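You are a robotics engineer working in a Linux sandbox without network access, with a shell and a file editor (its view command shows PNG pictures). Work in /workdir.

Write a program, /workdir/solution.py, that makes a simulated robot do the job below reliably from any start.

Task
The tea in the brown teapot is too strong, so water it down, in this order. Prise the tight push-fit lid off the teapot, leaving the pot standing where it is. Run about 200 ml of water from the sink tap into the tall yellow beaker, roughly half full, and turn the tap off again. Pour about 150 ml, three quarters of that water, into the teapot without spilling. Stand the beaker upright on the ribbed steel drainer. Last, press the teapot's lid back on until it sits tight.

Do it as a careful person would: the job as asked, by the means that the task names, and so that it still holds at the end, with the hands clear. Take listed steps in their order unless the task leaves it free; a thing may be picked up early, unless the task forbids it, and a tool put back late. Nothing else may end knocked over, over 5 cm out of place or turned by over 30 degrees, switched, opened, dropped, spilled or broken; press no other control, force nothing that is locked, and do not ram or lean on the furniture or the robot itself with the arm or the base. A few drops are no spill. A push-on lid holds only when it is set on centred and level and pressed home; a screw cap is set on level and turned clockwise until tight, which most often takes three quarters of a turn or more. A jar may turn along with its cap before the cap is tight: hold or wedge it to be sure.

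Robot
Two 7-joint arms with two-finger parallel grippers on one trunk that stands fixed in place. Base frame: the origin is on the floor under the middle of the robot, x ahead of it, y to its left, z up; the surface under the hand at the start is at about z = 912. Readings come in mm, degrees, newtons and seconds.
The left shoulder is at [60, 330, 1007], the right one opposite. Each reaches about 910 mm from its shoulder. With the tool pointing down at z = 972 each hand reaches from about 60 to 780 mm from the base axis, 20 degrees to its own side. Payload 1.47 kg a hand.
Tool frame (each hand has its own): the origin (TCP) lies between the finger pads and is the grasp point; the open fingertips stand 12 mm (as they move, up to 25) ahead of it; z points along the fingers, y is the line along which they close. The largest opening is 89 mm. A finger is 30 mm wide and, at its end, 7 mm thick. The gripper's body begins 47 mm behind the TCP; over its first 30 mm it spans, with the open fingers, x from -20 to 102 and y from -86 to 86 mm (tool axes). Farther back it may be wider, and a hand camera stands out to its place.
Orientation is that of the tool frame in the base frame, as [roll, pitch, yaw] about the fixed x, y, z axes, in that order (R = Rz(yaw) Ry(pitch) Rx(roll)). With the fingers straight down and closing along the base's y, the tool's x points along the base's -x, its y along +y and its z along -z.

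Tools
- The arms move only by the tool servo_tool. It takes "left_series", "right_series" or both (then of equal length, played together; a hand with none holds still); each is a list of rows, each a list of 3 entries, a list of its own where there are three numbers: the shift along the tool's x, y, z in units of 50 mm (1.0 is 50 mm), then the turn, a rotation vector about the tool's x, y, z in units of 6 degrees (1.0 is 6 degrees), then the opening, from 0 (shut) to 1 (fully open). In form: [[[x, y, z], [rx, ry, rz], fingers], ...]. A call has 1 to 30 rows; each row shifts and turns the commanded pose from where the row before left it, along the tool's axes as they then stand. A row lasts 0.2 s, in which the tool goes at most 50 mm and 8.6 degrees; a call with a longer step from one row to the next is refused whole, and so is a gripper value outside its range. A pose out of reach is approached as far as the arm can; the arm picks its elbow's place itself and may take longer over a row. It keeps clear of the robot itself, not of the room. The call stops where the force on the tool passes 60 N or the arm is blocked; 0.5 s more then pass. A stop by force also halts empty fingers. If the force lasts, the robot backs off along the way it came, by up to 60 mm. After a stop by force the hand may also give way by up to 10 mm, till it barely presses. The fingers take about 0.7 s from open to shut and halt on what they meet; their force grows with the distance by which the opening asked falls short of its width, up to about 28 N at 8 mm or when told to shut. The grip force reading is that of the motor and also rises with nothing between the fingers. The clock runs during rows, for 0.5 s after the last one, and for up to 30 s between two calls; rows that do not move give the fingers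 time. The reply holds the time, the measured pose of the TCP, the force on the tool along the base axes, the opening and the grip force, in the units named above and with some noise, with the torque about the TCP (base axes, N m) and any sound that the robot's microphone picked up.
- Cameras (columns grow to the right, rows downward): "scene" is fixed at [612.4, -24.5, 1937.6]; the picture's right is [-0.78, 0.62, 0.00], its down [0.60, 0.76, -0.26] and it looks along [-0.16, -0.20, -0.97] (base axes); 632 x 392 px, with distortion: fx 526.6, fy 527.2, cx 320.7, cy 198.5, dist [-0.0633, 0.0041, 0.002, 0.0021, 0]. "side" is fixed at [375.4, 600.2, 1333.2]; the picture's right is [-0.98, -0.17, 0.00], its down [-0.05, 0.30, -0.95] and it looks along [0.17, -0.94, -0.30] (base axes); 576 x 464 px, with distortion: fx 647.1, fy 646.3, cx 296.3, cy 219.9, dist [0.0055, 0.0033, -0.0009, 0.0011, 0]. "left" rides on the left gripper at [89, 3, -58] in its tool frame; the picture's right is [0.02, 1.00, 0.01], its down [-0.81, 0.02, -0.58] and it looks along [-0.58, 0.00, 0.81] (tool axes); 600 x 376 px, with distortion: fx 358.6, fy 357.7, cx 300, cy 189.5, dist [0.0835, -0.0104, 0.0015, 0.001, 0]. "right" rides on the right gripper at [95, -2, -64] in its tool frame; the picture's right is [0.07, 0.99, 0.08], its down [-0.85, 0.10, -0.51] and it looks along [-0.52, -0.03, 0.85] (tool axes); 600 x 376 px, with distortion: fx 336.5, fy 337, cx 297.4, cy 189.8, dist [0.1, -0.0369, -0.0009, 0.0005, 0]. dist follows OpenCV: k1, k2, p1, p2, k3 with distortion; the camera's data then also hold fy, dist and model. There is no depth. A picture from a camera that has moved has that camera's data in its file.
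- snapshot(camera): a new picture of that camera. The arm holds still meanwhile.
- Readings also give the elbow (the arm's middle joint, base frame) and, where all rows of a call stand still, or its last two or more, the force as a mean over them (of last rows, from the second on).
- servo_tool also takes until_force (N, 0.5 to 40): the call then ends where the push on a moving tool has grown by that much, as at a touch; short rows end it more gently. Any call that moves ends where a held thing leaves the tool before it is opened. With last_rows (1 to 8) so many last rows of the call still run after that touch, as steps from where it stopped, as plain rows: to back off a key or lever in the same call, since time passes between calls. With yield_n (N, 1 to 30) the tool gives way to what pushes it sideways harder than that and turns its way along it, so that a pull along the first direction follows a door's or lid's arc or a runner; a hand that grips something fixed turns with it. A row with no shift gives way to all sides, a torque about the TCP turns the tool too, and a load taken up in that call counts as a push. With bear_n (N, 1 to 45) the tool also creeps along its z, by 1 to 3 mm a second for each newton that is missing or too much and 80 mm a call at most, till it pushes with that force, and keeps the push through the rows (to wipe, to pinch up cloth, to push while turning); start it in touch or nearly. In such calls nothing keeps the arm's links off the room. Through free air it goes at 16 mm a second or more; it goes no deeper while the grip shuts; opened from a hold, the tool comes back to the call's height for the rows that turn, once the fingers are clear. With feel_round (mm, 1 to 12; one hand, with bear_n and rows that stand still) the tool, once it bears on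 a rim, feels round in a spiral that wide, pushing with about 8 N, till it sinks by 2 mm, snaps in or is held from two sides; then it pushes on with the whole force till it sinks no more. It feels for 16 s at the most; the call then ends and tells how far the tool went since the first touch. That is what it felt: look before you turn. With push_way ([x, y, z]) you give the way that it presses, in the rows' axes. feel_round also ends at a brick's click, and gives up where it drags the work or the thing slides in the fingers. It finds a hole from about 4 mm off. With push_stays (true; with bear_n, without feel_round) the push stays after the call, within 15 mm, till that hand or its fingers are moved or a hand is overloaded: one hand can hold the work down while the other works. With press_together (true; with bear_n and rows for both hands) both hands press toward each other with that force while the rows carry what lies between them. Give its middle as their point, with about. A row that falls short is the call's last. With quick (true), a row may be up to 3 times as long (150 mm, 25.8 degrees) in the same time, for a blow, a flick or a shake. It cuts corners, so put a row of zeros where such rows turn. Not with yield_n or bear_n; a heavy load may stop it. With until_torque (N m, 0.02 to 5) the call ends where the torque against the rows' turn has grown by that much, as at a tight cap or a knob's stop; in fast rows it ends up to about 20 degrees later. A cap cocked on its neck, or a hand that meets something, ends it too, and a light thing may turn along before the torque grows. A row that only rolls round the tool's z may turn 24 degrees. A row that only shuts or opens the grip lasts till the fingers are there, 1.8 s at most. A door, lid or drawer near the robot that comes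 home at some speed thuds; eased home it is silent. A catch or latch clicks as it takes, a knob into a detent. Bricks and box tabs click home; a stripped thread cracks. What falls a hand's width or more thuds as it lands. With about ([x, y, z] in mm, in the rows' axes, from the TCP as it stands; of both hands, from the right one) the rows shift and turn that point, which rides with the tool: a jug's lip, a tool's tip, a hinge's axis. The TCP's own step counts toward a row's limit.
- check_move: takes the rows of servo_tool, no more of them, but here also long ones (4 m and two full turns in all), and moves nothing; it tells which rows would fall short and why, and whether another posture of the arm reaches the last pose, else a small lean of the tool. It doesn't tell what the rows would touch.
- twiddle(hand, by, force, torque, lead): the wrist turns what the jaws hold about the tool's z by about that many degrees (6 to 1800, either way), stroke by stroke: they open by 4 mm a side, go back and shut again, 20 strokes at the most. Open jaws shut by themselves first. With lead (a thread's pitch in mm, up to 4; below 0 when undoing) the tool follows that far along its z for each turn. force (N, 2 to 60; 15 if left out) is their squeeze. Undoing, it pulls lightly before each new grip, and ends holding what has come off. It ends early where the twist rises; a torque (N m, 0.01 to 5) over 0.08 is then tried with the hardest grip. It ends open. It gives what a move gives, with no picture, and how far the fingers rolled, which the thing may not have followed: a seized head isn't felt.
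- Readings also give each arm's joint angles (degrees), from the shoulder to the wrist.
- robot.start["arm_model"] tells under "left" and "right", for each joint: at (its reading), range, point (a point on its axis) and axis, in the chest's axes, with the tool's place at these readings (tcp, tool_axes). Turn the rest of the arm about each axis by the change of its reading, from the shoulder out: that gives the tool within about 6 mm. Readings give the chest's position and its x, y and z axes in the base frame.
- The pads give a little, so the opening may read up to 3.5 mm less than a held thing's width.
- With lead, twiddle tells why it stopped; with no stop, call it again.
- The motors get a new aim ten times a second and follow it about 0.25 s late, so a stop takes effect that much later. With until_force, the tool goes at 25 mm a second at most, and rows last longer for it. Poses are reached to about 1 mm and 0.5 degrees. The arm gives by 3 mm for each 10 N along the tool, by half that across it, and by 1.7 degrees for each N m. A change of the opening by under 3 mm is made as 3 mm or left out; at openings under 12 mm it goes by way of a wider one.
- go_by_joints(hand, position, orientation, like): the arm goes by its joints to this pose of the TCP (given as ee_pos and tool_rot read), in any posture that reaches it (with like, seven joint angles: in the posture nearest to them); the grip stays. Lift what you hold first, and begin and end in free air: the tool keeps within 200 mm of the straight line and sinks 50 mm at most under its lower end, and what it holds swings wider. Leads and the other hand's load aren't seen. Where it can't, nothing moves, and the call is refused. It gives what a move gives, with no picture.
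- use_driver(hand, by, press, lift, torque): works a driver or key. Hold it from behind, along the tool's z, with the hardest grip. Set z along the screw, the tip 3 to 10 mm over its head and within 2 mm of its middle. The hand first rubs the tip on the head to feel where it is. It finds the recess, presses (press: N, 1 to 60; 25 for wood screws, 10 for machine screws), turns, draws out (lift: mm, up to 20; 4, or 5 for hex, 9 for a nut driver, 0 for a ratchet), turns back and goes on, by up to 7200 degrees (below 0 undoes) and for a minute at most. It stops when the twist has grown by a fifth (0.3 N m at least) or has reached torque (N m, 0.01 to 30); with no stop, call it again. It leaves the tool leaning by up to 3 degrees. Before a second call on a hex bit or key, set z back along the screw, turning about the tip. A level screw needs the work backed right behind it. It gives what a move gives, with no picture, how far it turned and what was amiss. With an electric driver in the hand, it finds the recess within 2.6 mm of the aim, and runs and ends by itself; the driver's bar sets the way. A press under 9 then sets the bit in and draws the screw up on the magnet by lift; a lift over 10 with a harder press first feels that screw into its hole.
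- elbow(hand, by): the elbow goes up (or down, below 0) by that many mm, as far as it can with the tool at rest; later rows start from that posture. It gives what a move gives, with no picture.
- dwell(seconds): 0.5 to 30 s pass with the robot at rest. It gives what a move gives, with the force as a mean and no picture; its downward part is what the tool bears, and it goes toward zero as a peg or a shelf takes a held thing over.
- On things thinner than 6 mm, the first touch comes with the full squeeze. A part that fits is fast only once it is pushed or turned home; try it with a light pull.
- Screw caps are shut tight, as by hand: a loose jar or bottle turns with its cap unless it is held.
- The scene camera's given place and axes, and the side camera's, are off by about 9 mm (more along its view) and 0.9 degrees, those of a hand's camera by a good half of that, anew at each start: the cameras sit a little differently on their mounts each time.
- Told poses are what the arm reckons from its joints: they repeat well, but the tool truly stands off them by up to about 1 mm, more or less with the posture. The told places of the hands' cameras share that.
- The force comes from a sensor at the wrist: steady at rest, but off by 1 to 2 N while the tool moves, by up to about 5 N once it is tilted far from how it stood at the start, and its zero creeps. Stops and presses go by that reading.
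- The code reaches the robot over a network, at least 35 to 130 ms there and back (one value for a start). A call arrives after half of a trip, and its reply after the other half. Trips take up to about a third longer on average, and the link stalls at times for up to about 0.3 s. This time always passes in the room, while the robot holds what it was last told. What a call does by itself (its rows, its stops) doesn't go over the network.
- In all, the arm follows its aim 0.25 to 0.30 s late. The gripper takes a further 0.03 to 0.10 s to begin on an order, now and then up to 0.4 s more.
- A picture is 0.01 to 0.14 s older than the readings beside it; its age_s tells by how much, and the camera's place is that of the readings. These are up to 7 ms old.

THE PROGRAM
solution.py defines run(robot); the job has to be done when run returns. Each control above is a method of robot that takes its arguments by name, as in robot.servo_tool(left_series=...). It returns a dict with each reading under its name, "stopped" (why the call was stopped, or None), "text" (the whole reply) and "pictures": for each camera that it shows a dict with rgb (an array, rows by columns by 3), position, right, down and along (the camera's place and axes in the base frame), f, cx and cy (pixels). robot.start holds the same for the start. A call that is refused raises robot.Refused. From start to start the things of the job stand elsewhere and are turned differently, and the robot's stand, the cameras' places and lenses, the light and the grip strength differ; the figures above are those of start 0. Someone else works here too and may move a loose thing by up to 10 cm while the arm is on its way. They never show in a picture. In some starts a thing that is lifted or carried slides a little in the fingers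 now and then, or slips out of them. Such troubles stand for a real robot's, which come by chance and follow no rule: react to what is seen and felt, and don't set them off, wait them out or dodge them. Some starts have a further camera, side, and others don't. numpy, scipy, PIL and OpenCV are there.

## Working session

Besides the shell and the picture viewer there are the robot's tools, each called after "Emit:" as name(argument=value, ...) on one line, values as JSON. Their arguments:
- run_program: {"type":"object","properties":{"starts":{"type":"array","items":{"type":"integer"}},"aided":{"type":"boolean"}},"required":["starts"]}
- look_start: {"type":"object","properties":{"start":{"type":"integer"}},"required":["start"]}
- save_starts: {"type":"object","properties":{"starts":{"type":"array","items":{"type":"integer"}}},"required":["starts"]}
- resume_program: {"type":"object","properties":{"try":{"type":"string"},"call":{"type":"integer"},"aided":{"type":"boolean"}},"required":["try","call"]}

Start 0 reads:
t: 0.0
left_ee_pos: [459.6, 56.0, 1240.8]
left_tool_rot: [-180.0, 0.0, -179.9]
left_contact_force: [0.0, 0.0, 0.0]
left_ft_torque: [0.0, 0.0, 0.0]
left_grip_width: 88.8
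left_grasp_force: 0.0
left_joint angles: [25.4, 15.7, 13.3, 50.1, -3.9, 114.5, -143.3]
left_elbow: [171.1, 264.0, 1274.9]
right_ee_pos: [260.7, -186.3, 1313.0]
right_tool_rot: [180.0, 0.1, 179.9]
right_contact_force: [0.0, 0.0, 0.0]
right_ft_torque: [0.0, 0.0, 0.0]
right_grip_width: 88.8
right_grasp_force: 0.1
right_joint angles: [59.1, -23.4, -12.3, 76.9, -6.1, 125.9, -135.8]
right_elbow: [34.2, -395.0, 1296.1]
chest position: [-0.2, -0.1, 1006.9]
chest axes: [[1.0, -0.0003, 0.0], [0.0003, 1.0, 0.0], [0.0, 0.0, 1.0]]
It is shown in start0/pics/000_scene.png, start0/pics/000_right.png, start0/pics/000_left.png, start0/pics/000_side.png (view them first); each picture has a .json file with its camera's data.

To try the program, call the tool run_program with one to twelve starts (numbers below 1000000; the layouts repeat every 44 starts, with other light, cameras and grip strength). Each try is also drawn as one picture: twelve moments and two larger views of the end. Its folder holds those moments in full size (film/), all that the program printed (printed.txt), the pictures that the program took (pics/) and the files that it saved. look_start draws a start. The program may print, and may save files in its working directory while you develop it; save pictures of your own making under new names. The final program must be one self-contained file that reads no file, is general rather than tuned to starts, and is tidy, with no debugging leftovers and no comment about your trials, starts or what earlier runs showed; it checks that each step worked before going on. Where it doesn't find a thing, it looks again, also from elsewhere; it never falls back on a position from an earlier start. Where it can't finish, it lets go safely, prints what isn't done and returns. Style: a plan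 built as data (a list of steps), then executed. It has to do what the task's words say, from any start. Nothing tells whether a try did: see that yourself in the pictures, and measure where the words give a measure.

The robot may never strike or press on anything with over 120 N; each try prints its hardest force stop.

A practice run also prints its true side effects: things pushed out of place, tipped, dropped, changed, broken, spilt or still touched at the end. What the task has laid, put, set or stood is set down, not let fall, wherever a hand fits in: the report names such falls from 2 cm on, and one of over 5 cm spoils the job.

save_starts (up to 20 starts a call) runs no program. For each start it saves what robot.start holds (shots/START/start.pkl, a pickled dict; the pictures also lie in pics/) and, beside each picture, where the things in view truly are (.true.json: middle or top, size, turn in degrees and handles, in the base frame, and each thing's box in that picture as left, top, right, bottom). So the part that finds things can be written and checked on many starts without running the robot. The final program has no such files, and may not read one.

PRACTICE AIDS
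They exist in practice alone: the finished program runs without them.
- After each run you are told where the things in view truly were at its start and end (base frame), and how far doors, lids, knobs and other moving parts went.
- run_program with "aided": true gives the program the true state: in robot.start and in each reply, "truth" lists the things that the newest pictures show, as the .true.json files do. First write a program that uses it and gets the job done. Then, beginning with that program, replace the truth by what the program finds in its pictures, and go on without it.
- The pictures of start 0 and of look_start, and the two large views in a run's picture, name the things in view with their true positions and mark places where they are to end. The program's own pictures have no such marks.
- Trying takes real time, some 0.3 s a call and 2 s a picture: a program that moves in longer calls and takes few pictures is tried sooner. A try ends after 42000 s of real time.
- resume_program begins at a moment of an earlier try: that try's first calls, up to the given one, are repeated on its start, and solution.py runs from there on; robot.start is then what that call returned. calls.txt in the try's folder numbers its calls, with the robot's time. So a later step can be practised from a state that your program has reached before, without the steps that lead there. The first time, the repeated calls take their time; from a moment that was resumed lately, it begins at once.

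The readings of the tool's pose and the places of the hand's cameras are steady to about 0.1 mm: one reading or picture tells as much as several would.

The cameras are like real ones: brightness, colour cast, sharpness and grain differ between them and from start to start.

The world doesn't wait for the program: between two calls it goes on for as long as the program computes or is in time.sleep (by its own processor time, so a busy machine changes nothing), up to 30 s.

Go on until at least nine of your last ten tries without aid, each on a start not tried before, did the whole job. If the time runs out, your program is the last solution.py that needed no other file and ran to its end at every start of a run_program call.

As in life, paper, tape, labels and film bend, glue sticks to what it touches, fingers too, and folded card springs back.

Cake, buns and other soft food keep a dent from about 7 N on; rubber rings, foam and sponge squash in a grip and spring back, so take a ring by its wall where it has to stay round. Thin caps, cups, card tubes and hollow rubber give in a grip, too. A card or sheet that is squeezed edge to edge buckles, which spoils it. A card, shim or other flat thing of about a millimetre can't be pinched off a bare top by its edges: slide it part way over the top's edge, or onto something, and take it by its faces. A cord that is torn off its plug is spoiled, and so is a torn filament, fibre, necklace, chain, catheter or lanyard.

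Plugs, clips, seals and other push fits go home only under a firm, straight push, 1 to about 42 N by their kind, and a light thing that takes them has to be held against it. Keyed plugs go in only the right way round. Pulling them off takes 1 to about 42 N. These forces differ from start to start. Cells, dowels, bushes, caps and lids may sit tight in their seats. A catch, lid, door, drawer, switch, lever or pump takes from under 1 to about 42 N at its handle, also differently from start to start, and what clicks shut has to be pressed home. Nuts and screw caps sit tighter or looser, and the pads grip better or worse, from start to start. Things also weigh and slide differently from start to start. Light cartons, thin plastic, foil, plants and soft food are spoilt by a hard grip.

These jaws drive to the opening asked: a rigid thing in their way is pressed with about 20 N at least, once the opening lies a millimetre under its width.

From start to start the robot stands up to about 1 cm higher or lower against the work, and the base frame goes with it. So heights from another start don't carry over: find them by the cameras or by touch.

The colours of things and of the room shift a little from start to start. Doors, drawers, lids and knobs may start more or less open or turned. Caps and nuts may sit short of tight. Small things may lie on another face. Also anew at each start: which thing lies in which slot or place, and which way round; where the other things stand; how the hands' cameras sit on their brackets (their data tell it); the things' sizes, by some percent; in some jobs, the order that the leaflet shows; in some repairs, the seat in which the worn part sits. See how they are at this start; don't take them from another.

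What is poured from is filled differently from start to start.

```bash
cd /workdir; ls -laR . | head -50; cat start0/pics/*.json; nproc; free -g; python3 -c "import cv2,numpy,scipy;print(cv2.__version__,numpy.__version__,scipy.__version__)"
```

```text
.:
total 16
drwxr-xr-x  4 agent agent 4096 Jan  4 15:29 .
drwxr-xr-x 22 root  root  4096 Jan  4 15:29 ..
drwxr-xr-x  2 agent agent 4096 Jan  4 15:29 pics
drwxr-xr-x  3 agent agent 4096 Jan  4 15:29 start0

./pics:
total 8
drwxr-xr-x 2 agent agent 4096 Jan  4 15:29 .
drwxr-xr-x 4 agent agent 4096 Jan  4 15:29 ..

./start0:
total 12
drwxr-xr-x 3 agent agent 4096 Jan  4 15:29 .
drwxr-xr-x 4 agent agent 4096 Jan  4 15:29 ..
drwxr-xr-x 2 agent agent 4096 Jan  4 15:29 pics

./start0/pics:
total 1316
drwxr-xr-x 2 agent agent   4096 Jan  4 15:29 .
drwxr-xr-x 3 agent agent   4096 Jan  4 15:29 ..
-rw-r--r-- 1 agent agent    269 Jan  1  1970 000_left.json
-rw-r--r-- 1 agent agent 271174 Jan  1  1970 000_left.png
-rw-r--r-- 1 agent agent    274 Jan  1  1970 000_right.json
-rw-r--r-- 1 agent agent 302465 Jan  1  1970 000_right.png
-rw-r--r-- 1 agent agent    273 Jan  1  1970 000_scene.json
-rw-r--r-- 1 agent agent 388000 Jan  1  1970 000_scene.png
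-rw-r--r-- 1 agent agent    274 Jan  1  1970 000_side.json
-rw-r--r-- 1 agent agent 352707 Jan  1  1970 000_side.png
{"position": [371.8, 58.9, 1298.5], "right": [-0.0174, 0.9998, -0.0084], "down": [0.8144, 0.0191, 0.58], "along": [0.58, 0.0033, -0.8146], "f": 358.6, "cx": 300.0, "cy": 189.5, "fy": 357.7, "dist": [0.0835, -0.0104, 0.0015, 0.001, 0], "model": "radial", "age_s": 0.043}{"position": [165.4, -188.2, 1378.3], "right": [-0.0674, 0.9949, -0.0758], "down": [0.8508, 0.0969, 0.5163], "along": [0.5211, -0.0297, -0.853], "f": 336.5, "cx": 297.4, "cy": 189.8, "fy": 337.0, "dist": [0.1, -0.0369, -0.0009, 0.0005, 0], "model": "radial", "age_s": 0.014}{"position": [612.4, -24.5, 1937.6], "right": [-0.7818, 0.6235, 0.0], "down": [0.6026, 0.7556, -0.2569], "along": [-0.1602, -0.2008, -0.9664], "f": 526.6, "cx": 320.7, "cy": 198.5, "fy": 527.2, "dist": [-0.0633, 0.0041, 0.002, 0.0021, 0], "model": "radial", "age_s": 0.069}{"position": [375.4, 600.2, 1333.2], "right": [-0.9848, -0.1739, 0.0], "down": [-0.0527, 0.2983, -0.953], "along": [0.1658, -0.9385, -0.3029], "f": 647.1, "cx": 296.3, "cy": 219.9, "fy": 646.3, "dist": [0.0055, 0.0033, -0.0009, 0.0011, 0], "model": "radial", "age_s": 0.056}2
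               total        used        free      shared  buff/cache   available
Mem:               3           0           3           0           0           3
Swap:              0           0           0
4.12.0 2.3.5 1.16.1
```

View /workdir/start0/pics/000_scene.png

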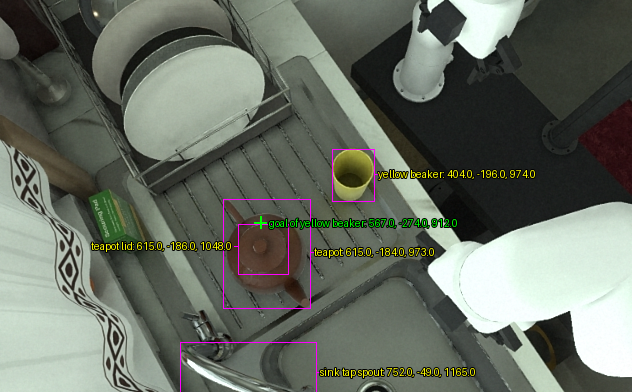

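View /workdir/start0/pics/000_side.png

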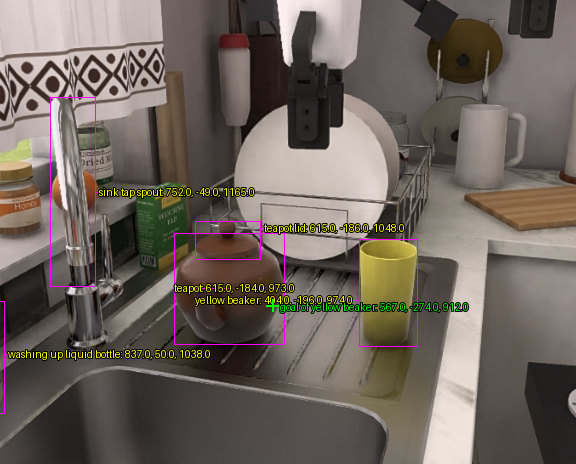

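View /workdir/start0/pics/000_left.png

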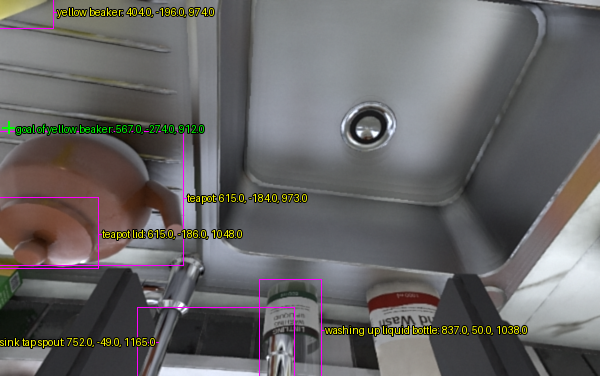

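View /workdir/start0/pics/000_right.png

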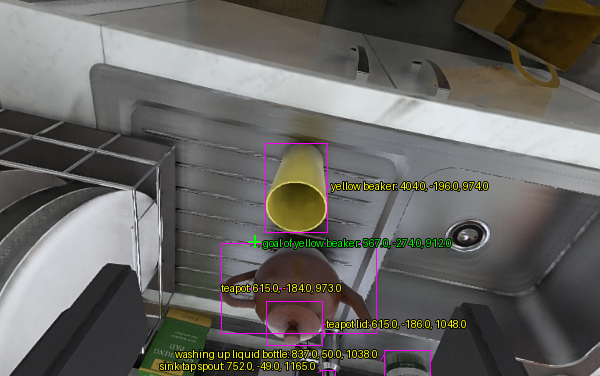

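Emit:
save_starts(starts=[0,1,2,3,4,5,6,7,8,9,10,11,12,13,14,15,16,17,18,19])

```text
shots/0: start.pkl, pics/000_scene.true.json, pics/000_right.true.json, pics/000_left.true.json, pics/000_side.true.json
shots/1: start.pkl, pics/000_scene.true.json, pics/000_right.true.json, pics/000_left.true.json, pics/000_side.true.json
shots/2: start.pkl, pics/000_scene.true.json, pics/000_right.true.json, pics/000_left.true.json, pics/000_side.true.json
shots/3: start.pkl, pics/000_scene.true.json, pics/000_right.true.json, pics/000_left.true.json, pics/000_side.true.json
shots/4: start.pkl, pics/000_scene.true.json, pics/000_right.true.json, pics/000_left.true.json, pics/000_side.true.json
shots/5: start.pkl, pics/000_scene.true.json, pics/000_right.true.json, pics/000_left.true.json, pics/000_side.true.json
shots/6: start.pkl, pics/000_scene.true.json, pics/000_right.true.json, pics/000_left.true.json, pics/000_side.true.json
shots/7: start.pkl, pics/000_scene.true.json, pics/000_right.true.json, pics/000_left.true.json, pics/000_side.true.json
shots/8: start.pkl, pics/000_scene.true.json, pics/000_right.true.json, pics/000_left.true.json, pics/000_side.true.json
shots/9: start.pkl, pics/000_scene.true.json, pics/000_right.true.json, pics/000_left.true.json, pics/000_side.true.json
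shots/10: start.pkl, pics/000_scene.true.json, pics/000_right.true.json, pics/000_left.true.json, pics/000_side.true.json
shots/11: start.pkl, pics/000_scene.true.json, pics/000_right.true.json, pics/000_left.true.json, pics/000_side.true.json
shots/12: start.pkl, pics/000_scene.true.json, pics/000_right.true.json, pics/000_left.true.json, pics/000_side.true.json
shots/13: start.pkl, pics/000_scene.true.json, pics/000_right.true.json, pics/000_left.true.json, pics/000_side.true.json
shots/14: start.pkl, pics/000_scene.true.json, pics/000_right.true.json, pics/000_left.true.json, pics/000_side.true.json
shots/15: start.pkl, pics/000_scene.true.json, pics/000_right.true.json, pics/000_left.true.json, pics/000_side.true.json
shots/16: start.pkl, pics/000_scene.true.json, pics/000_right.true.json, pics/000_left.true.json, pics/000_side.true.json
shots/17: start.pkl, pics/000_scene.true.json, pics/000_right.true.json, pics/000_left.true.json, pics/000_side.true.json
shots/18: start.pkl, pics/000_scene.true.json, pics/000_right.true.json, pics/000_left.true.json, pics/000_side.true.json
shots/19: start.pkl, pics/000_scene.true.json, pics/000_right.true.json, pics/000_left.true.json, pics/000_side.true.json
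```

```bash
cd /workdir; ls shots/0 shots/0/pics; cat shots/0/pics/*.true.json; python3 -c "
import pickle
d=pickle.load(open('shots/0/start.pkl','rb'))
for k,v in d.items():
    if k=='pictures':
        for c,p in v.items(): print(c,{a:(b if a!='rgb' else b.shape) for a,b in p.items()})
    else: print(k,':',v)
"
```

```text
shots/0:
pics
start.pkl

shots/0/pics:
000_left.json
000_left.png
000_left.true.json
000_right.json
000_right.png
000_right.true.json
000_scene.json
000_scene.png
000_scene.true.json
000_side.json
000_side.png
000_side.true.json
{"time_s": 0.0, "things": [{"name": "teapot", "centre": [615.0, -184.0, 973.0], "size": [254.0, 149.0, 122.0], "yaw": -90.0, "tilt": 0, "foot_top_z": [912.0, 1034.0], "box": [-13, 131, 183, 265]}, {"name": "yellow beaker", "centre": [404.0, -196.0, 974.0], "size": [74.0, 70.0, 125.0], "yaw": 179.0, "tilt": 0, "foot_top_z": [912.0, 1037.0], "box": [-17, -9, 53, 28]}, {"name": "sink drainer", "top": [567.0, -274.0, 912.0], "size": [395.0, 400.0], "yaw": -97.0}, {"name": "sink tap spout", "centre": [752.0, -49.0, 1165.0], "handles": [[697.0, 42.0, 1124.0]], "moves": "turns", "axis": [0.0, 0.0, 1.0], "pivot": [790.0, -112.0, 1006.0], "now": -52.0, "shut_open": [0.0, 60.0], "box": [137, 307, 294, 383]}, {"name": "teapot lid", "centre": [615.0, -186.0, 1048.0], "size": [86.0, 86.0, 34.0], "yaw": -90.0, "tilt": 0, "foot_top_z": [1031.0, 1065.0], "box": [-5, 197, 98, 268]}, {"name": "washing up liquid bottle", "centre": [837.0, 50.0, 1038.0], "size": [80.0, 53.0, 243.0], "yaw": -81.0, "tilt": 1, "foot_top_z": [916.0, 1160.0], "box": [259, 279, 321, 380]}]}{"time_s": 0.0, "things": [{"name": "teapot", "centre": [615.0, -184.0, 973.0], "size": [254.0, 149.0, 122.0], "yaw": -90.0, "tilt": 0, "foot_top_z": [912.0, 1034.0], "box": [221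, 243, 376, 333]}, {"name": "yellow beaker", "centre": [404.0, -196.0, 974.0], "size": [74.0, 70.0, 125.0], "yaw": 179.0, "tilt": 0, "foot_top_z": [912.0, 1037.0], "box": [265, 143, 327, 232]}, {"name": "sink drainer", "top": [567.0, -274.0, 912.0], "size": [395.0, 400.0], "yaw": -97.0}, {"name": "sink tap spout", "centre": [752.0, -49.0, 1165.0], "handles": [[697.0, 42.0, 1124.0]], "moves": "turns", "axis": [0.0, 0.0, 1.0], "pivot": [790.0, -112.0, 1006.0], "now": -52.0, "shut_open": [0.0, 60.0], "box": [322, 370, 335, 380]}, {"name": "teapot lid", "centre": [615.0, -186.0, 1048.0], "size": [86.0, 86.0, 34.0], "yaw": -90.0, "tilt": 0, "foot_top_z": [1031.0, 1065.0], "box": [266, 301, 322, 345]}, {"name": "washing up liquid bottle", "centre": [837.0, 50.0, 1038.0], "size": [80.0, 53.0, 243.0], "yaw": -81.0, "tilt": 1, "foot_top_z": [916.0, 1160.0], "box": [384, 350, 430, 382]}]}{"time_s": 0.0, "things": [{"name": "teapot", "centre": [615.0, -184.0, 973.0], "size": [254.0, 149.0, 122.0], "yaw": -90.0, "tilt": 0, "foot_top_z": [912.0, 1034.0], "box": [223, 199, 310, 308]}, {"name": "yellow beaker", "centre": [404.0, -196.0, 974.0], "size": [74.0, 70.0, 125.0], "yaw": 179.0, "tilt": 0, "foot_top_z": [912.0, 1037.0], "box": [332, 149, 374, 201]}, {"name": "sink drainer", "top": [567.0, -274.0, 912.0], "size": [395.0, 400.0], "yaw": -97.0}, {"name": "sink tap spout", "centre": [752.0, -49.0, 1165.0], "handles": [[697.0, 42.0, 1124.0]], "moves": "turns", "axis": [0.0, 0.0, 1.0], "pivot": [790.0, -112.0, 1006.0], "now": -52.0, "shut_open": [0.0, 60.0], "box": [180, 342, 316, 404]}, {"name": "teapot lid", "centre": [615.0, -186.0, 1048.0], "size": [86.0, 86.0, 34.0], "yaw": -90.0, "tilt": 0, "foot_top_z": [1031.0, 1065.0], "box": [238, 224, 288, 274]}, {"name": "washing up liquid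 bottle", "centre": [837.0, 50.0, 1038.0], "size": [80.0, 53.0, 243.0], "yaw": -81.0, "tilt": 1, "foot_top_z": [916.0, 1160.0]}]}{"time_s": 0.0, "things": [{"name": "teapot", "centre": [615.0, -184.0, 973.0], "size": [254.0, 149.0, 122.0], "yaw": -90.0, "tilt": 0, "foot_top_z": [912.0, 1034.0], "box": [174, 233, 284, 344]}, {"name": "yellow beaker", "centre": [404.0, -196.0, 974.0], "size": [74.0, 70.0, 125.0], "yaw": 179.0, "tilt": 0, "foot_top_z": [912.0, 1037.0], "box": [359, 239, 417, 346]}, {"name": "sink drainer", "top": [567.0, -274.0, 912.0], "size": [395.0, 400.0], "yaw": -97.0}, {"name": "sink tap spout", "centre": [752.0, -49.0, 1165.0], "handles": [[697.0, 42.0, 1124.0]], "moves": "turns", "axis": [0.0, 0.0, 1.0], "pivot": [790.0, -112.0, 1006.0], "now": -52.0, "shut_open": [0.0, 60.0], "box": [50, 97, 95, 286]}, {"name": "teapot lid", "centre": [615.0, -186.0, 1048.0], "size": [86.0, 86.0, 34.0], "yaw": -90.0, "tilt": 0, "foot_top_z": [1031.0, 1065.0], "box": [195, 221, 260, 259]}, {"name": "washing up liquid bottle", "centre": [837.0, 50.0, 1038.0], "size": [80.0, 53.0, 243.0], "yaw": -81.0, "tilt": 1, "foot_top_z": [916.0, 1160.0], "box": [-10, 301, 4, 413]}]}stopped : None
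text : t: 0.0
left_ee_pos: [459.6, 56.0, 1240.8]
left_tool_rot: [-180.0, 0.0, -179.9]
left_contact_force: [0.0, 0.0, 0.0]
left_ft_torque: [0.0, 0.0, 0.0]
left_grip_width: 88.8
left_grasp_force: 0.0
left_joint angles: [25.4, 15.7, 13.3, 50.1, -3.9, 114.5, -143.3]
left_elbow: [171.1, 264.0, 1274.9]
right_ee_pos: [260.7, -186.3, 1313.0]
right_tool_rot: [180.0, 0.1, 179.9]
right_contact_force: [0.0, 0.0, 0.0]
right_ft_torque: [0.0, 0.0, 0.0]
right_grip_width: 88.8
right_grasp_force: 0.1
right_joint angles: [59.1, -23.4, -12.3, 76.9, -6.1, 125.9, -135.8]
right_elbow: [34.2, -395.0, 1296.1]
chest position: [-0.2, -0.1, 1006.9]
chest axes: [[1.0, -0.0003, 0.0], [0.0003, 1.0, 0.0], [0.0, 0.0, 1.0]]
t : 0.0
left_ee_pos : [459.6, 56.0, 1240.8]
left_tool_rot : [-180.0, 0.0, -179.9]
left_contact_force : [0.0, 0.0, 0.0]
left_ft_torque : [0.0, 0.0, 0.0]
left_grip_width : 88.8
left_grasp_force : 0.0
left_joint angles : [25.4, 15.7, 13.3, 50.1, -3.9, 114.5, -143.3]
left_elbow : [171.1, 264.0, 1274.9]
right_ee_pos : [260.7, -186.3, 1313.0]
right_tool_rot : [180.0, 0.1, 179.9]
right_contact_force : [0.0, 0.0, 0.0]
right_ft_torque : [0.0, 0.0, 0.0]
right_grip_width : 88.8
right_grasp_force : 0.1
right_joint angles : [59.1, -23.4, -12.3, 76.9, -6.1, 125.9, -135.8]
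right_elbow : [34.2, -395.0, 1296.1]
chest position : [-0.2, -0.1, 1006.9]
chest axes : [[1.0, -0.0003, 0.0], [0.0003, 1.0, 0.0], [0.0, 0.0, 1.0]]
scene {'position': array([ 612.4,  -24.5, 1937.6]), 'right': array([-0.7818,  0.6235,  0.    ]), 'down': array([ 0.6026,  0.7556, -0.2569]), 'along': array([-0.1602, -0.2008, -0.9664]), 'f': 526.6, 'cx': 320.7, 'cy': 198.5, 'fy': 527.2, 'dist': array([-0.0633,  0.0041,  0.002 ,  0.0021,  0.    ]), 'model': 'radial', 'age_s': 0.069, 'rgb': (392, 632, 3)}
right {'position': array([ 165.4, -188.2, 1378.3]), 'right': array([-0.0674,  0.9949, -0.0758]), 'down': array([0.8508, 0.0969, 0.5163]), 'along': array([ 0.5211, -0.0297, -0.853 ]), 'f': 336.5, 'cx': 297.4, 'cy': 189.8, 'fy': 337.0, 'dist': array([ 0.1   , -0.0369, -0.0009,  0.0005,  0.    ]), 'model': 'radial', 'age_s': 0.014, 'rgb': (376, 600, 3)}
left {'position': array([ 371.8,   58.9, 1298.5]), 'right': array([-0.0174,  0.9998, -0.0084]), 'down': array([0.8144, 0.0191, 0.58  ]), 'along': array([ 0.58  ,  0.0033, -0.8146]), 'f': 358.6, 'cx': 300.0, 'cy': 189.5, 'fy': 357.7, 'dist': array([ 0.0835, -0.0104,  0.0015,  0.001 ,  0.    ]), 'model': 'radial', 'age_s': 0.043, 'rgb': (376, 600, 3)}
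side {'position': array([ 375.4,  600.2, 1333.2]), 'right': array([-0.9848, -0.1739,  0.    ]), 'down': array([-0.0527,  0.2983, -0.953 ]), 'along': array([ 0.1658, -0.9385, -0.3029]), 'f': 647.1, 'cx': 296.3, 'cy': 219.9, 'fy': 646.3, 'dist': array([ 0.0055,  0.0033, -0.0009,  0.0011,  0.    ]), 'model': 'radial', 'age_s': 0.056, 'rgb': (464, 576, 3)}
arm_model : {'left': {'at': [25.42, 15.74, 13.29, 50.1, -3.95, 114.49, -143.29], 'range': [[-175.0, 175.0], [-116.0, 118.0], [-175.0, 175.0], [-3.0, 181.0], [-175.0, 175.0], [-95.0, 178.0], [-175.0, 175.0]], 'point': [[60.0, 330.0, 0.0], [60.0, 330.0, 0.0], [131.8, 295.9, 282.0], [171.0, 263.9, 268.1], [398.7, 101.4, 480.5], [398.7, 101.4, 480.5], [459.7, 56.1, 383.6]], 'axis': [[0.0, 0.0, -1.0], [0.4293, 0.9032, 0.0], [-0.2451, 0.1165, -0.9625], [0.6176, 0.784, -0.0624], [-0.7306, 0.5425, -0.4147], [0.5961, 0.8029, 0.0003], [-0.0004, 0.0, 1.0]], 'slides': [False, False, False, False, False, False, False], 'tcp': [459.8, 56.1, 233.8], 'tool_axes': [[-1.0, -0.002, -0.0004], [-0.002, 1.0, 0.0], [0.0004, 0.0, -1.0]]}, 'right': {'at': [59.05, -23.41, -12.29, 76.89, -6.05, 125.86, -135.76], 'range': [[-175.0, 175.0], [-116.0, 118.0], [-175.0, 175.0], [-3.0, 181.0], [-175.0, 175.0], [-95.0, 178.0], [-175.0, 175.0]], 'point': [[60.0, -330.0, 0.0], [60.0, -330.0, 0.0], [0.1, -429.9, 268.9], [33.9, -395.2, 289.3], [206.0, -239.0, 552.5], [206.0, -239.0, 552.5], [260.6, -186.1, 455.6]], 'axis': [[0.0, 0.0, 1.0], [-0.8576, 0.5143, 0.0], [-0.2044, -0.3408, 0.9177], [-0.7375, 0.67, 0.0846], [0.5805, 0.565, 0.5864], [-0.6971, 0.717, -0.0008], [0.001, -0.0002, -1.0]], 'slides': [False, False, False, False, False, False, False], 'tcp': [260.7, -186.1, 305.8], 'tool_axes': [[-1.0, 0.0009, -0.001], [0.0009, 1.0, -0.0002], [0.001, -0.0002, -1.0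]]}}
```

Emit:
save_starts(starts=[20,21,22,23,24,25,26,27,28,29,30,31,32,33,34,35,36,37,38,39])

```text
shots/20: start.pkl, pics/000_scene.true.json, pics/000_right.true.json, pics/000_left.true.json, pics/000_side.true.json
shots/21: start.pkl, pics/000_scene.true.json, pics/000_right.true.json, pics/000_left.true.json, pics/000_side.true.json
shots/22: start.pkl, pics/000_scene.true.json, pics/000_right.true.json, pics/000_left.true.json, pics/000_side.true.json
shots/23: start.pkl, pics/000_scene.true.json, pics/000_right.true.json, pics/000_left.true.json, pics/000_side.true.json
shots/24: start.pkl, pics/000_scene.true.json, pics/000_right.true.json, pics/000_left.true.json, pics/000_side.true.json
shots/25: start.pkl, pics/000_scene.true.json, pics/000_right.true.json, pics/000_left.true.json, pics/000_side.true.json
shots/26: start.pkl, pics/000_scene.true.json, pics/000_right.true.json, pics/000_left.true.json
shots/27: start.pkl, pics/000_scene.true.json, pics/000_right.true.json, pics/000_left.true.json, pics/000_side.true.json
shots/28: start.pkl, pics/000_scene.true.json, pics/000_right.true.json, pics/000_left.true.json, pics/000_side.true.json
shots/29: start.pkl, pics/000_scene.true.json, pics/000_right.true.json, pics/000_left.true.json, pics/000_side.true.json
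shots/30: start.pkl, pics/000_scene.true.json, pics/000_right.true.json, pics/000_left.true.json, pics/000_side.true.json
shots/31: start.pkl, pics/000_scene.true.json, pics/000_right.true.json, pics/000_left.true.json, pics/000_side.true.json
shots/32: start.pkl, pics/000_scene.true.json, pics/000_right.true.json, pics/000_left.true.json, pics/000_side.true.json
shots/33: start.pkl, pics/000_scene.true.json, pics/000_right.true.json, pics/000_left.true.json, pics/000_side.true.json
shots/34: start.pkl, pics/000_scene.true.json, pics/000_right.true.json, pics/000_left.true.json, pics/000_side.true.json
shots/35: start.pkl, pics/000_scene.true.json, pics/000_right.true.json, pics/000_left.true.json, pics/000_side.true.json
shots/36: start.pkl, pics/000_scene.true.json, pics/000_right.true.json, pics/000_left.true.json, pics/000_side.true.json
shots/37: start.pkl, pics/000_scene.true.json, pics/000_right.true.json, pics/000_left.true.json, pics/000_side.true.json
shots/38: start.pkl, pics/000_scene.true.json, pics/000_right.true.json, pics/000_left.true.json, pics/000_side.true.json
shots/39: start.pkl, pics/000_scene.true.json, pics/000_right.true.json, pics/000_left.true.json, pics/000_side.true.json
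```

Emit:
save_starts(starts=[40,41,42,43,44,45,46,47,48,49,50,51,88,89,90,91,132,133,176,177])

```text
shots/40: start.pkl, pics/000_scene.true.json, pics/000_right.true.json, pics/000_left.true.json, pics/000_side.true.json
shots/41: start.pkl, pics/000_scene.true.json, pics/000_right.true.json, pics/000_left.true.json, pics/000_side.true.json
shots/42: start.pkl, pics/000_scene.true.json, pics/000_right.true.json, pics/000_left.true.json, pics/000_side.true.json
shots/43: start.pkl, pics/000_scene.true.json, pics/000_right.true.json, pics/000_left.true.json, pics/000_side.true.json
shots/44: start.pkl, pics/000_scene.true.json, pics/000_right.true.json, pics/000_left.true.json, pics/000_side.true.json
shots/45: start.pkl, pics/000_scene.true.json, pics/000_right.true.json, pics/000_left.true.json, pics/000_side.true.json
shots/46: start.pkl, pics/000_scene.true.json, pics/000_right.true.json, pics/000_left.true.json, pics/000_side.true.json
shots/47: start.pkl, pics/000_scene.true.json, pics/000_right.true.json, pics/000_left.true.json, pics/000_side.true.json
shots/48: start.pkl, pics/000_scene.true.json, pics/000_right.true.json, pics/000_left.true.json, pics/000_side.true.json
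shots/49: start.pkl, pics/000_scene.true.json, pics/000_right.true.json, pics/000_left.true.json, pics/000_side.true.json
shots/50: start.pkl, pics/000_scene.true.json, pics/000_right.true.json, pics/000_left.true.json, pics/000_side.true.json
shots/51: start.pkl, pics/000_scene.true.json, pics/000_right.true.json, pics/000_left.true.json, pics/000_side.true.json
shots/88: start.pkl, pics/000_scene.true.json, pics/000_right.true.json, pics/000_left.true.json, pics/000_side.true.json
shots/89: start.pkl, pics/000_scene.true.json, pics/000_right.true.json, pics/000_left.true.json, pics/000_side.true.json
shots/90: start.pkl, pics/000_scene.true.json, pics/000_right.true.json, pics/000_left.true.json, pics/000_side.true.json
shots/91: start.pkl, pics/000_scene.true.json, pics/000_right.true.json, pics/000_left.true.json, pics/000_side.true.json
shots/132: start.pkl, pics/000_scene.true.json, pics/000_right.true.json, pics/000_left.true.json, pics/000_side.true.json
shots/133: start.pkl, pics/000_scene.true.json, pics/000_right.true.json, pics/000_left.true.json, pics/000_side.true.json
shots/176: start.pkl, pics/000_scene.true.json, pics/000_right.true.json, pics/000_left.true.json, pics/000_side.true.json
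shots/177: start.pkl, pics/000_scene.true.json, pics/000_right.true.json, pics/000_left.true.json, pics/000_side.true.json
```

```bash
cd /workdir; mkdir -p dev; cat > dev/ls_truth.py <<'E'
import json,glob,pickle,sys,os
import numpy as np
def truth(s):
    T={}
    for f in glob.glob(f'/workdir/shots/{s}/pics/*.true.json'):
        for t in json.load(open(f))['things']: T[t['name']]=t
    return T
if __name__=='__main__':
  names=set()
  for s in sorted(map(int,os.listdir('shots'))):
    T=truth(s); names|=set(T)
    d=pickle.load(open(f'shots/{s}/start.pkl','rb'))
    p=T['teapot'];b=T['yellow beaker'];l=T['teapot lid'];sp=T.get('sink tap spout',{});dr=T['sink drainer']
    I=lambda v:[int(x) for x in v] if v else None
    print(s,'pot',I(p['centre']),I(p['size']),int(p['yaw']),'lid',I(l['centre']),I(l['size']),'bk',I(b['centre']),I(b['size']),'dr',I(dr['top']),int(dr['yaw']),'sp',I(sp.get('pivot')),I(sp.get('handles',[None])[0]),sp.get('now'),'L',I(d['left_ee_pos']),'R',I(d['right_ee_pos']), 'side' in d['pictures'])
  print(names)
E
python3 dev/ls_truth.py
```

```text
0 pot [615, -184, 973] [254, 149, 122] -90 lid [615, -186, 1048] [86, 86, 34] bk [404, -196, 974] [74, 70, 125] dr [567, -274, 912] -97 sp [790, -112, 1006] [697, 42, 1124] -52.0 L [459, 56, 1240] R [260, -186, 1313] TrueTraceback (most recent call last):
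  File "/workdir/dev/ls_truth.py", line 13, in <module>
    p=T['teapot'];b=T['yellow beaker'];l=T['teapot lid'];sp=T.get('sink tap spout',{});dr=T['sink drainer']
                                                                                          ~^^^^^^^^^^^^^^^^
KeyError: 'sink drainer'
```

```bash
cd /workdir; sed -i "s/dr=T\['sink drainer'\]/dr=T.get('sink drainer',{'top':None,'yaw':0})/" dev/ls_truth.py; python3 dev/ls_truth.py
```

```text
0 pot [615, -184, 973] [254, 149, 122] -90 lid [615, -186, 1048] [86, 86, 34] bk [404, -196, 974] [74, 70, 125] dr [567, -274, 912] -97 sp [790, -112, 1006] [697, 42, 1124] -52.0 L [459, 56, 1240] R [260, -186, 1313] True
1 pot [617, -188, 964] [254, 149, 122] -6 lid [619, -189, 1039] [86, 86, 34] bk [606, -53, 966] [74, 70, 125] dr None 0 sp None None None L [312, 71, 1232] R [313, -236, 1267] True
2 pot [583, -207, 970] [254, 149, 122] -5 lid [585, -207, 1045] [86, 86, 34] bk [495, -44, 971] [74, 70, 125] dr None 0 sp [792, -44, 1003] [694, 107, 1121] -52.0 L [313, 65, 1237] R [320, -226, 1289] True
3 pot [527, -192, 960] [254, 149, 122] 7 lid [529, -191, 1035] [86, 86, 34] bk [547, -27, 962] [74, 70, 125] dr [619, -139, 899] -83 sp [798, 70, 993] [672, 198, 1112] -52.0 L [315, 59, 1227] R [284, -146, 1310] True
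4 pot [577, -98, 970] [254, 149, 122] 13 lid [579, -97, 1045] [86, 86, 34] bk [455, 54, 971] [74, 70, 125] dr None 0 sp [826, 89, 1003] [706, 223, 1121] -52.0 L [360, 152, 1237] R [288, -138, 1278] True
5 pot [553, -66, 968] [254, 149, 122] 87 lid [553, -63, 1043] [86, 86, 34] bk [743, 22, 969] [74, 70, 125] dr [687, -154, 907] -83 sp None None None L [361, 148, 1235] R [281, -152, 1312] True
6 pot [511, -134, 974] [254, 149, 122] 3 lid [513, -134, 1049] [86, 86, 34] bk [711, 32, 975] [74, 70, 125] dr [626, -121, 913] -86 sp None None None L [312, 72, 1284] R [325, -217, 1241] True
7 pot [677, -203, 974] [254, 149, 122] -179 lid [674, -203, 1049] [86, 86, 34] bk [582, -26, 975] [74, 70, 125] dr [629, -204, 913] -90 sp [831, -17, 1007] [720, 125, 1125] -52.0 L [389, 44, 1292] R [315, -231, 1266] True
8 pot [598, -81, 960] [254, 149, 122] -95 lid [597, -83, 1035] [86, 86, 34] bk [392, -8, 961] [74, 70, 125] dr [583, -151, 899] -85 sp [768, 53, 993] [646, 185, 1111] -52.0 L [383, 82, 1227] R [358, -156, 1255] True
9 pot [689, -138, 964] [254, 149, 122] 7 lid [691, -138, 1039] [86, 86, 34] bk [471, -55, 965] [74, 70, 125] dr [648, -160, 902] -91 sp [854, 24, 997] [746, 168, 1115] -52.0 L [377, 103, 1231] R [284, -147, 1288] True
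10 pot [579, -227, 964] [254, 149, 122] 177 lid [577, -227, 1039] [86, 86, 34] bk [418, -70, 965] [74, 70, 125] dr [559, -209, 902] -89 sp [758, -18, 997] [645, 122, 1115] -52.0 L [390, 29, 1284] R [299, -253, 1262] True
11 pot [572, -236, 975] [254, 149, 122] -168 lid [570, -236, 1050] [86, 86, 34] bk [580, -54, 977] [74, 70, 125] dr [588, -214, 914] -89 sp [787, -23, 1009] [674, 117, 1127] -52.0 L [387, 59, 1242] R [239, -214, 1325] True
12 pot [510, -140, 974] [254, 149, 122] 122 lid [509, -138, 1049] [86, 86, 34] bk [731, -36, 975] [74, 70, 125] dr [598, -198, 913] -91 sp None None None L [309, 84, 1277] R [330, -210, 1241] True
13 pot [574, -180, 960] [254, 149, 122] -10 lid [576, -180, 1035] [86, 86, 34] bk [634, -24, 961] [74, 70, 125] dr None 0 sp [824, 7, 993] [720, 154, 1111] -52.0 L [387, 53, 1290] R [307, -242, 1253] TrueTraceback (most recent call last):
  File "/workdir/dev/ls_truth.py", line 13, in <module>
    p=T['teapot'];b=T['yellow beaker'];l=T['teapot lid'];sp=T.get('sink tap spout',{});dr=T.get('sink drainer',{'top':None,'yaw':0})
                                         ~^^^^^^^^^^^^^^
KeyError: 'teapot lid'
```

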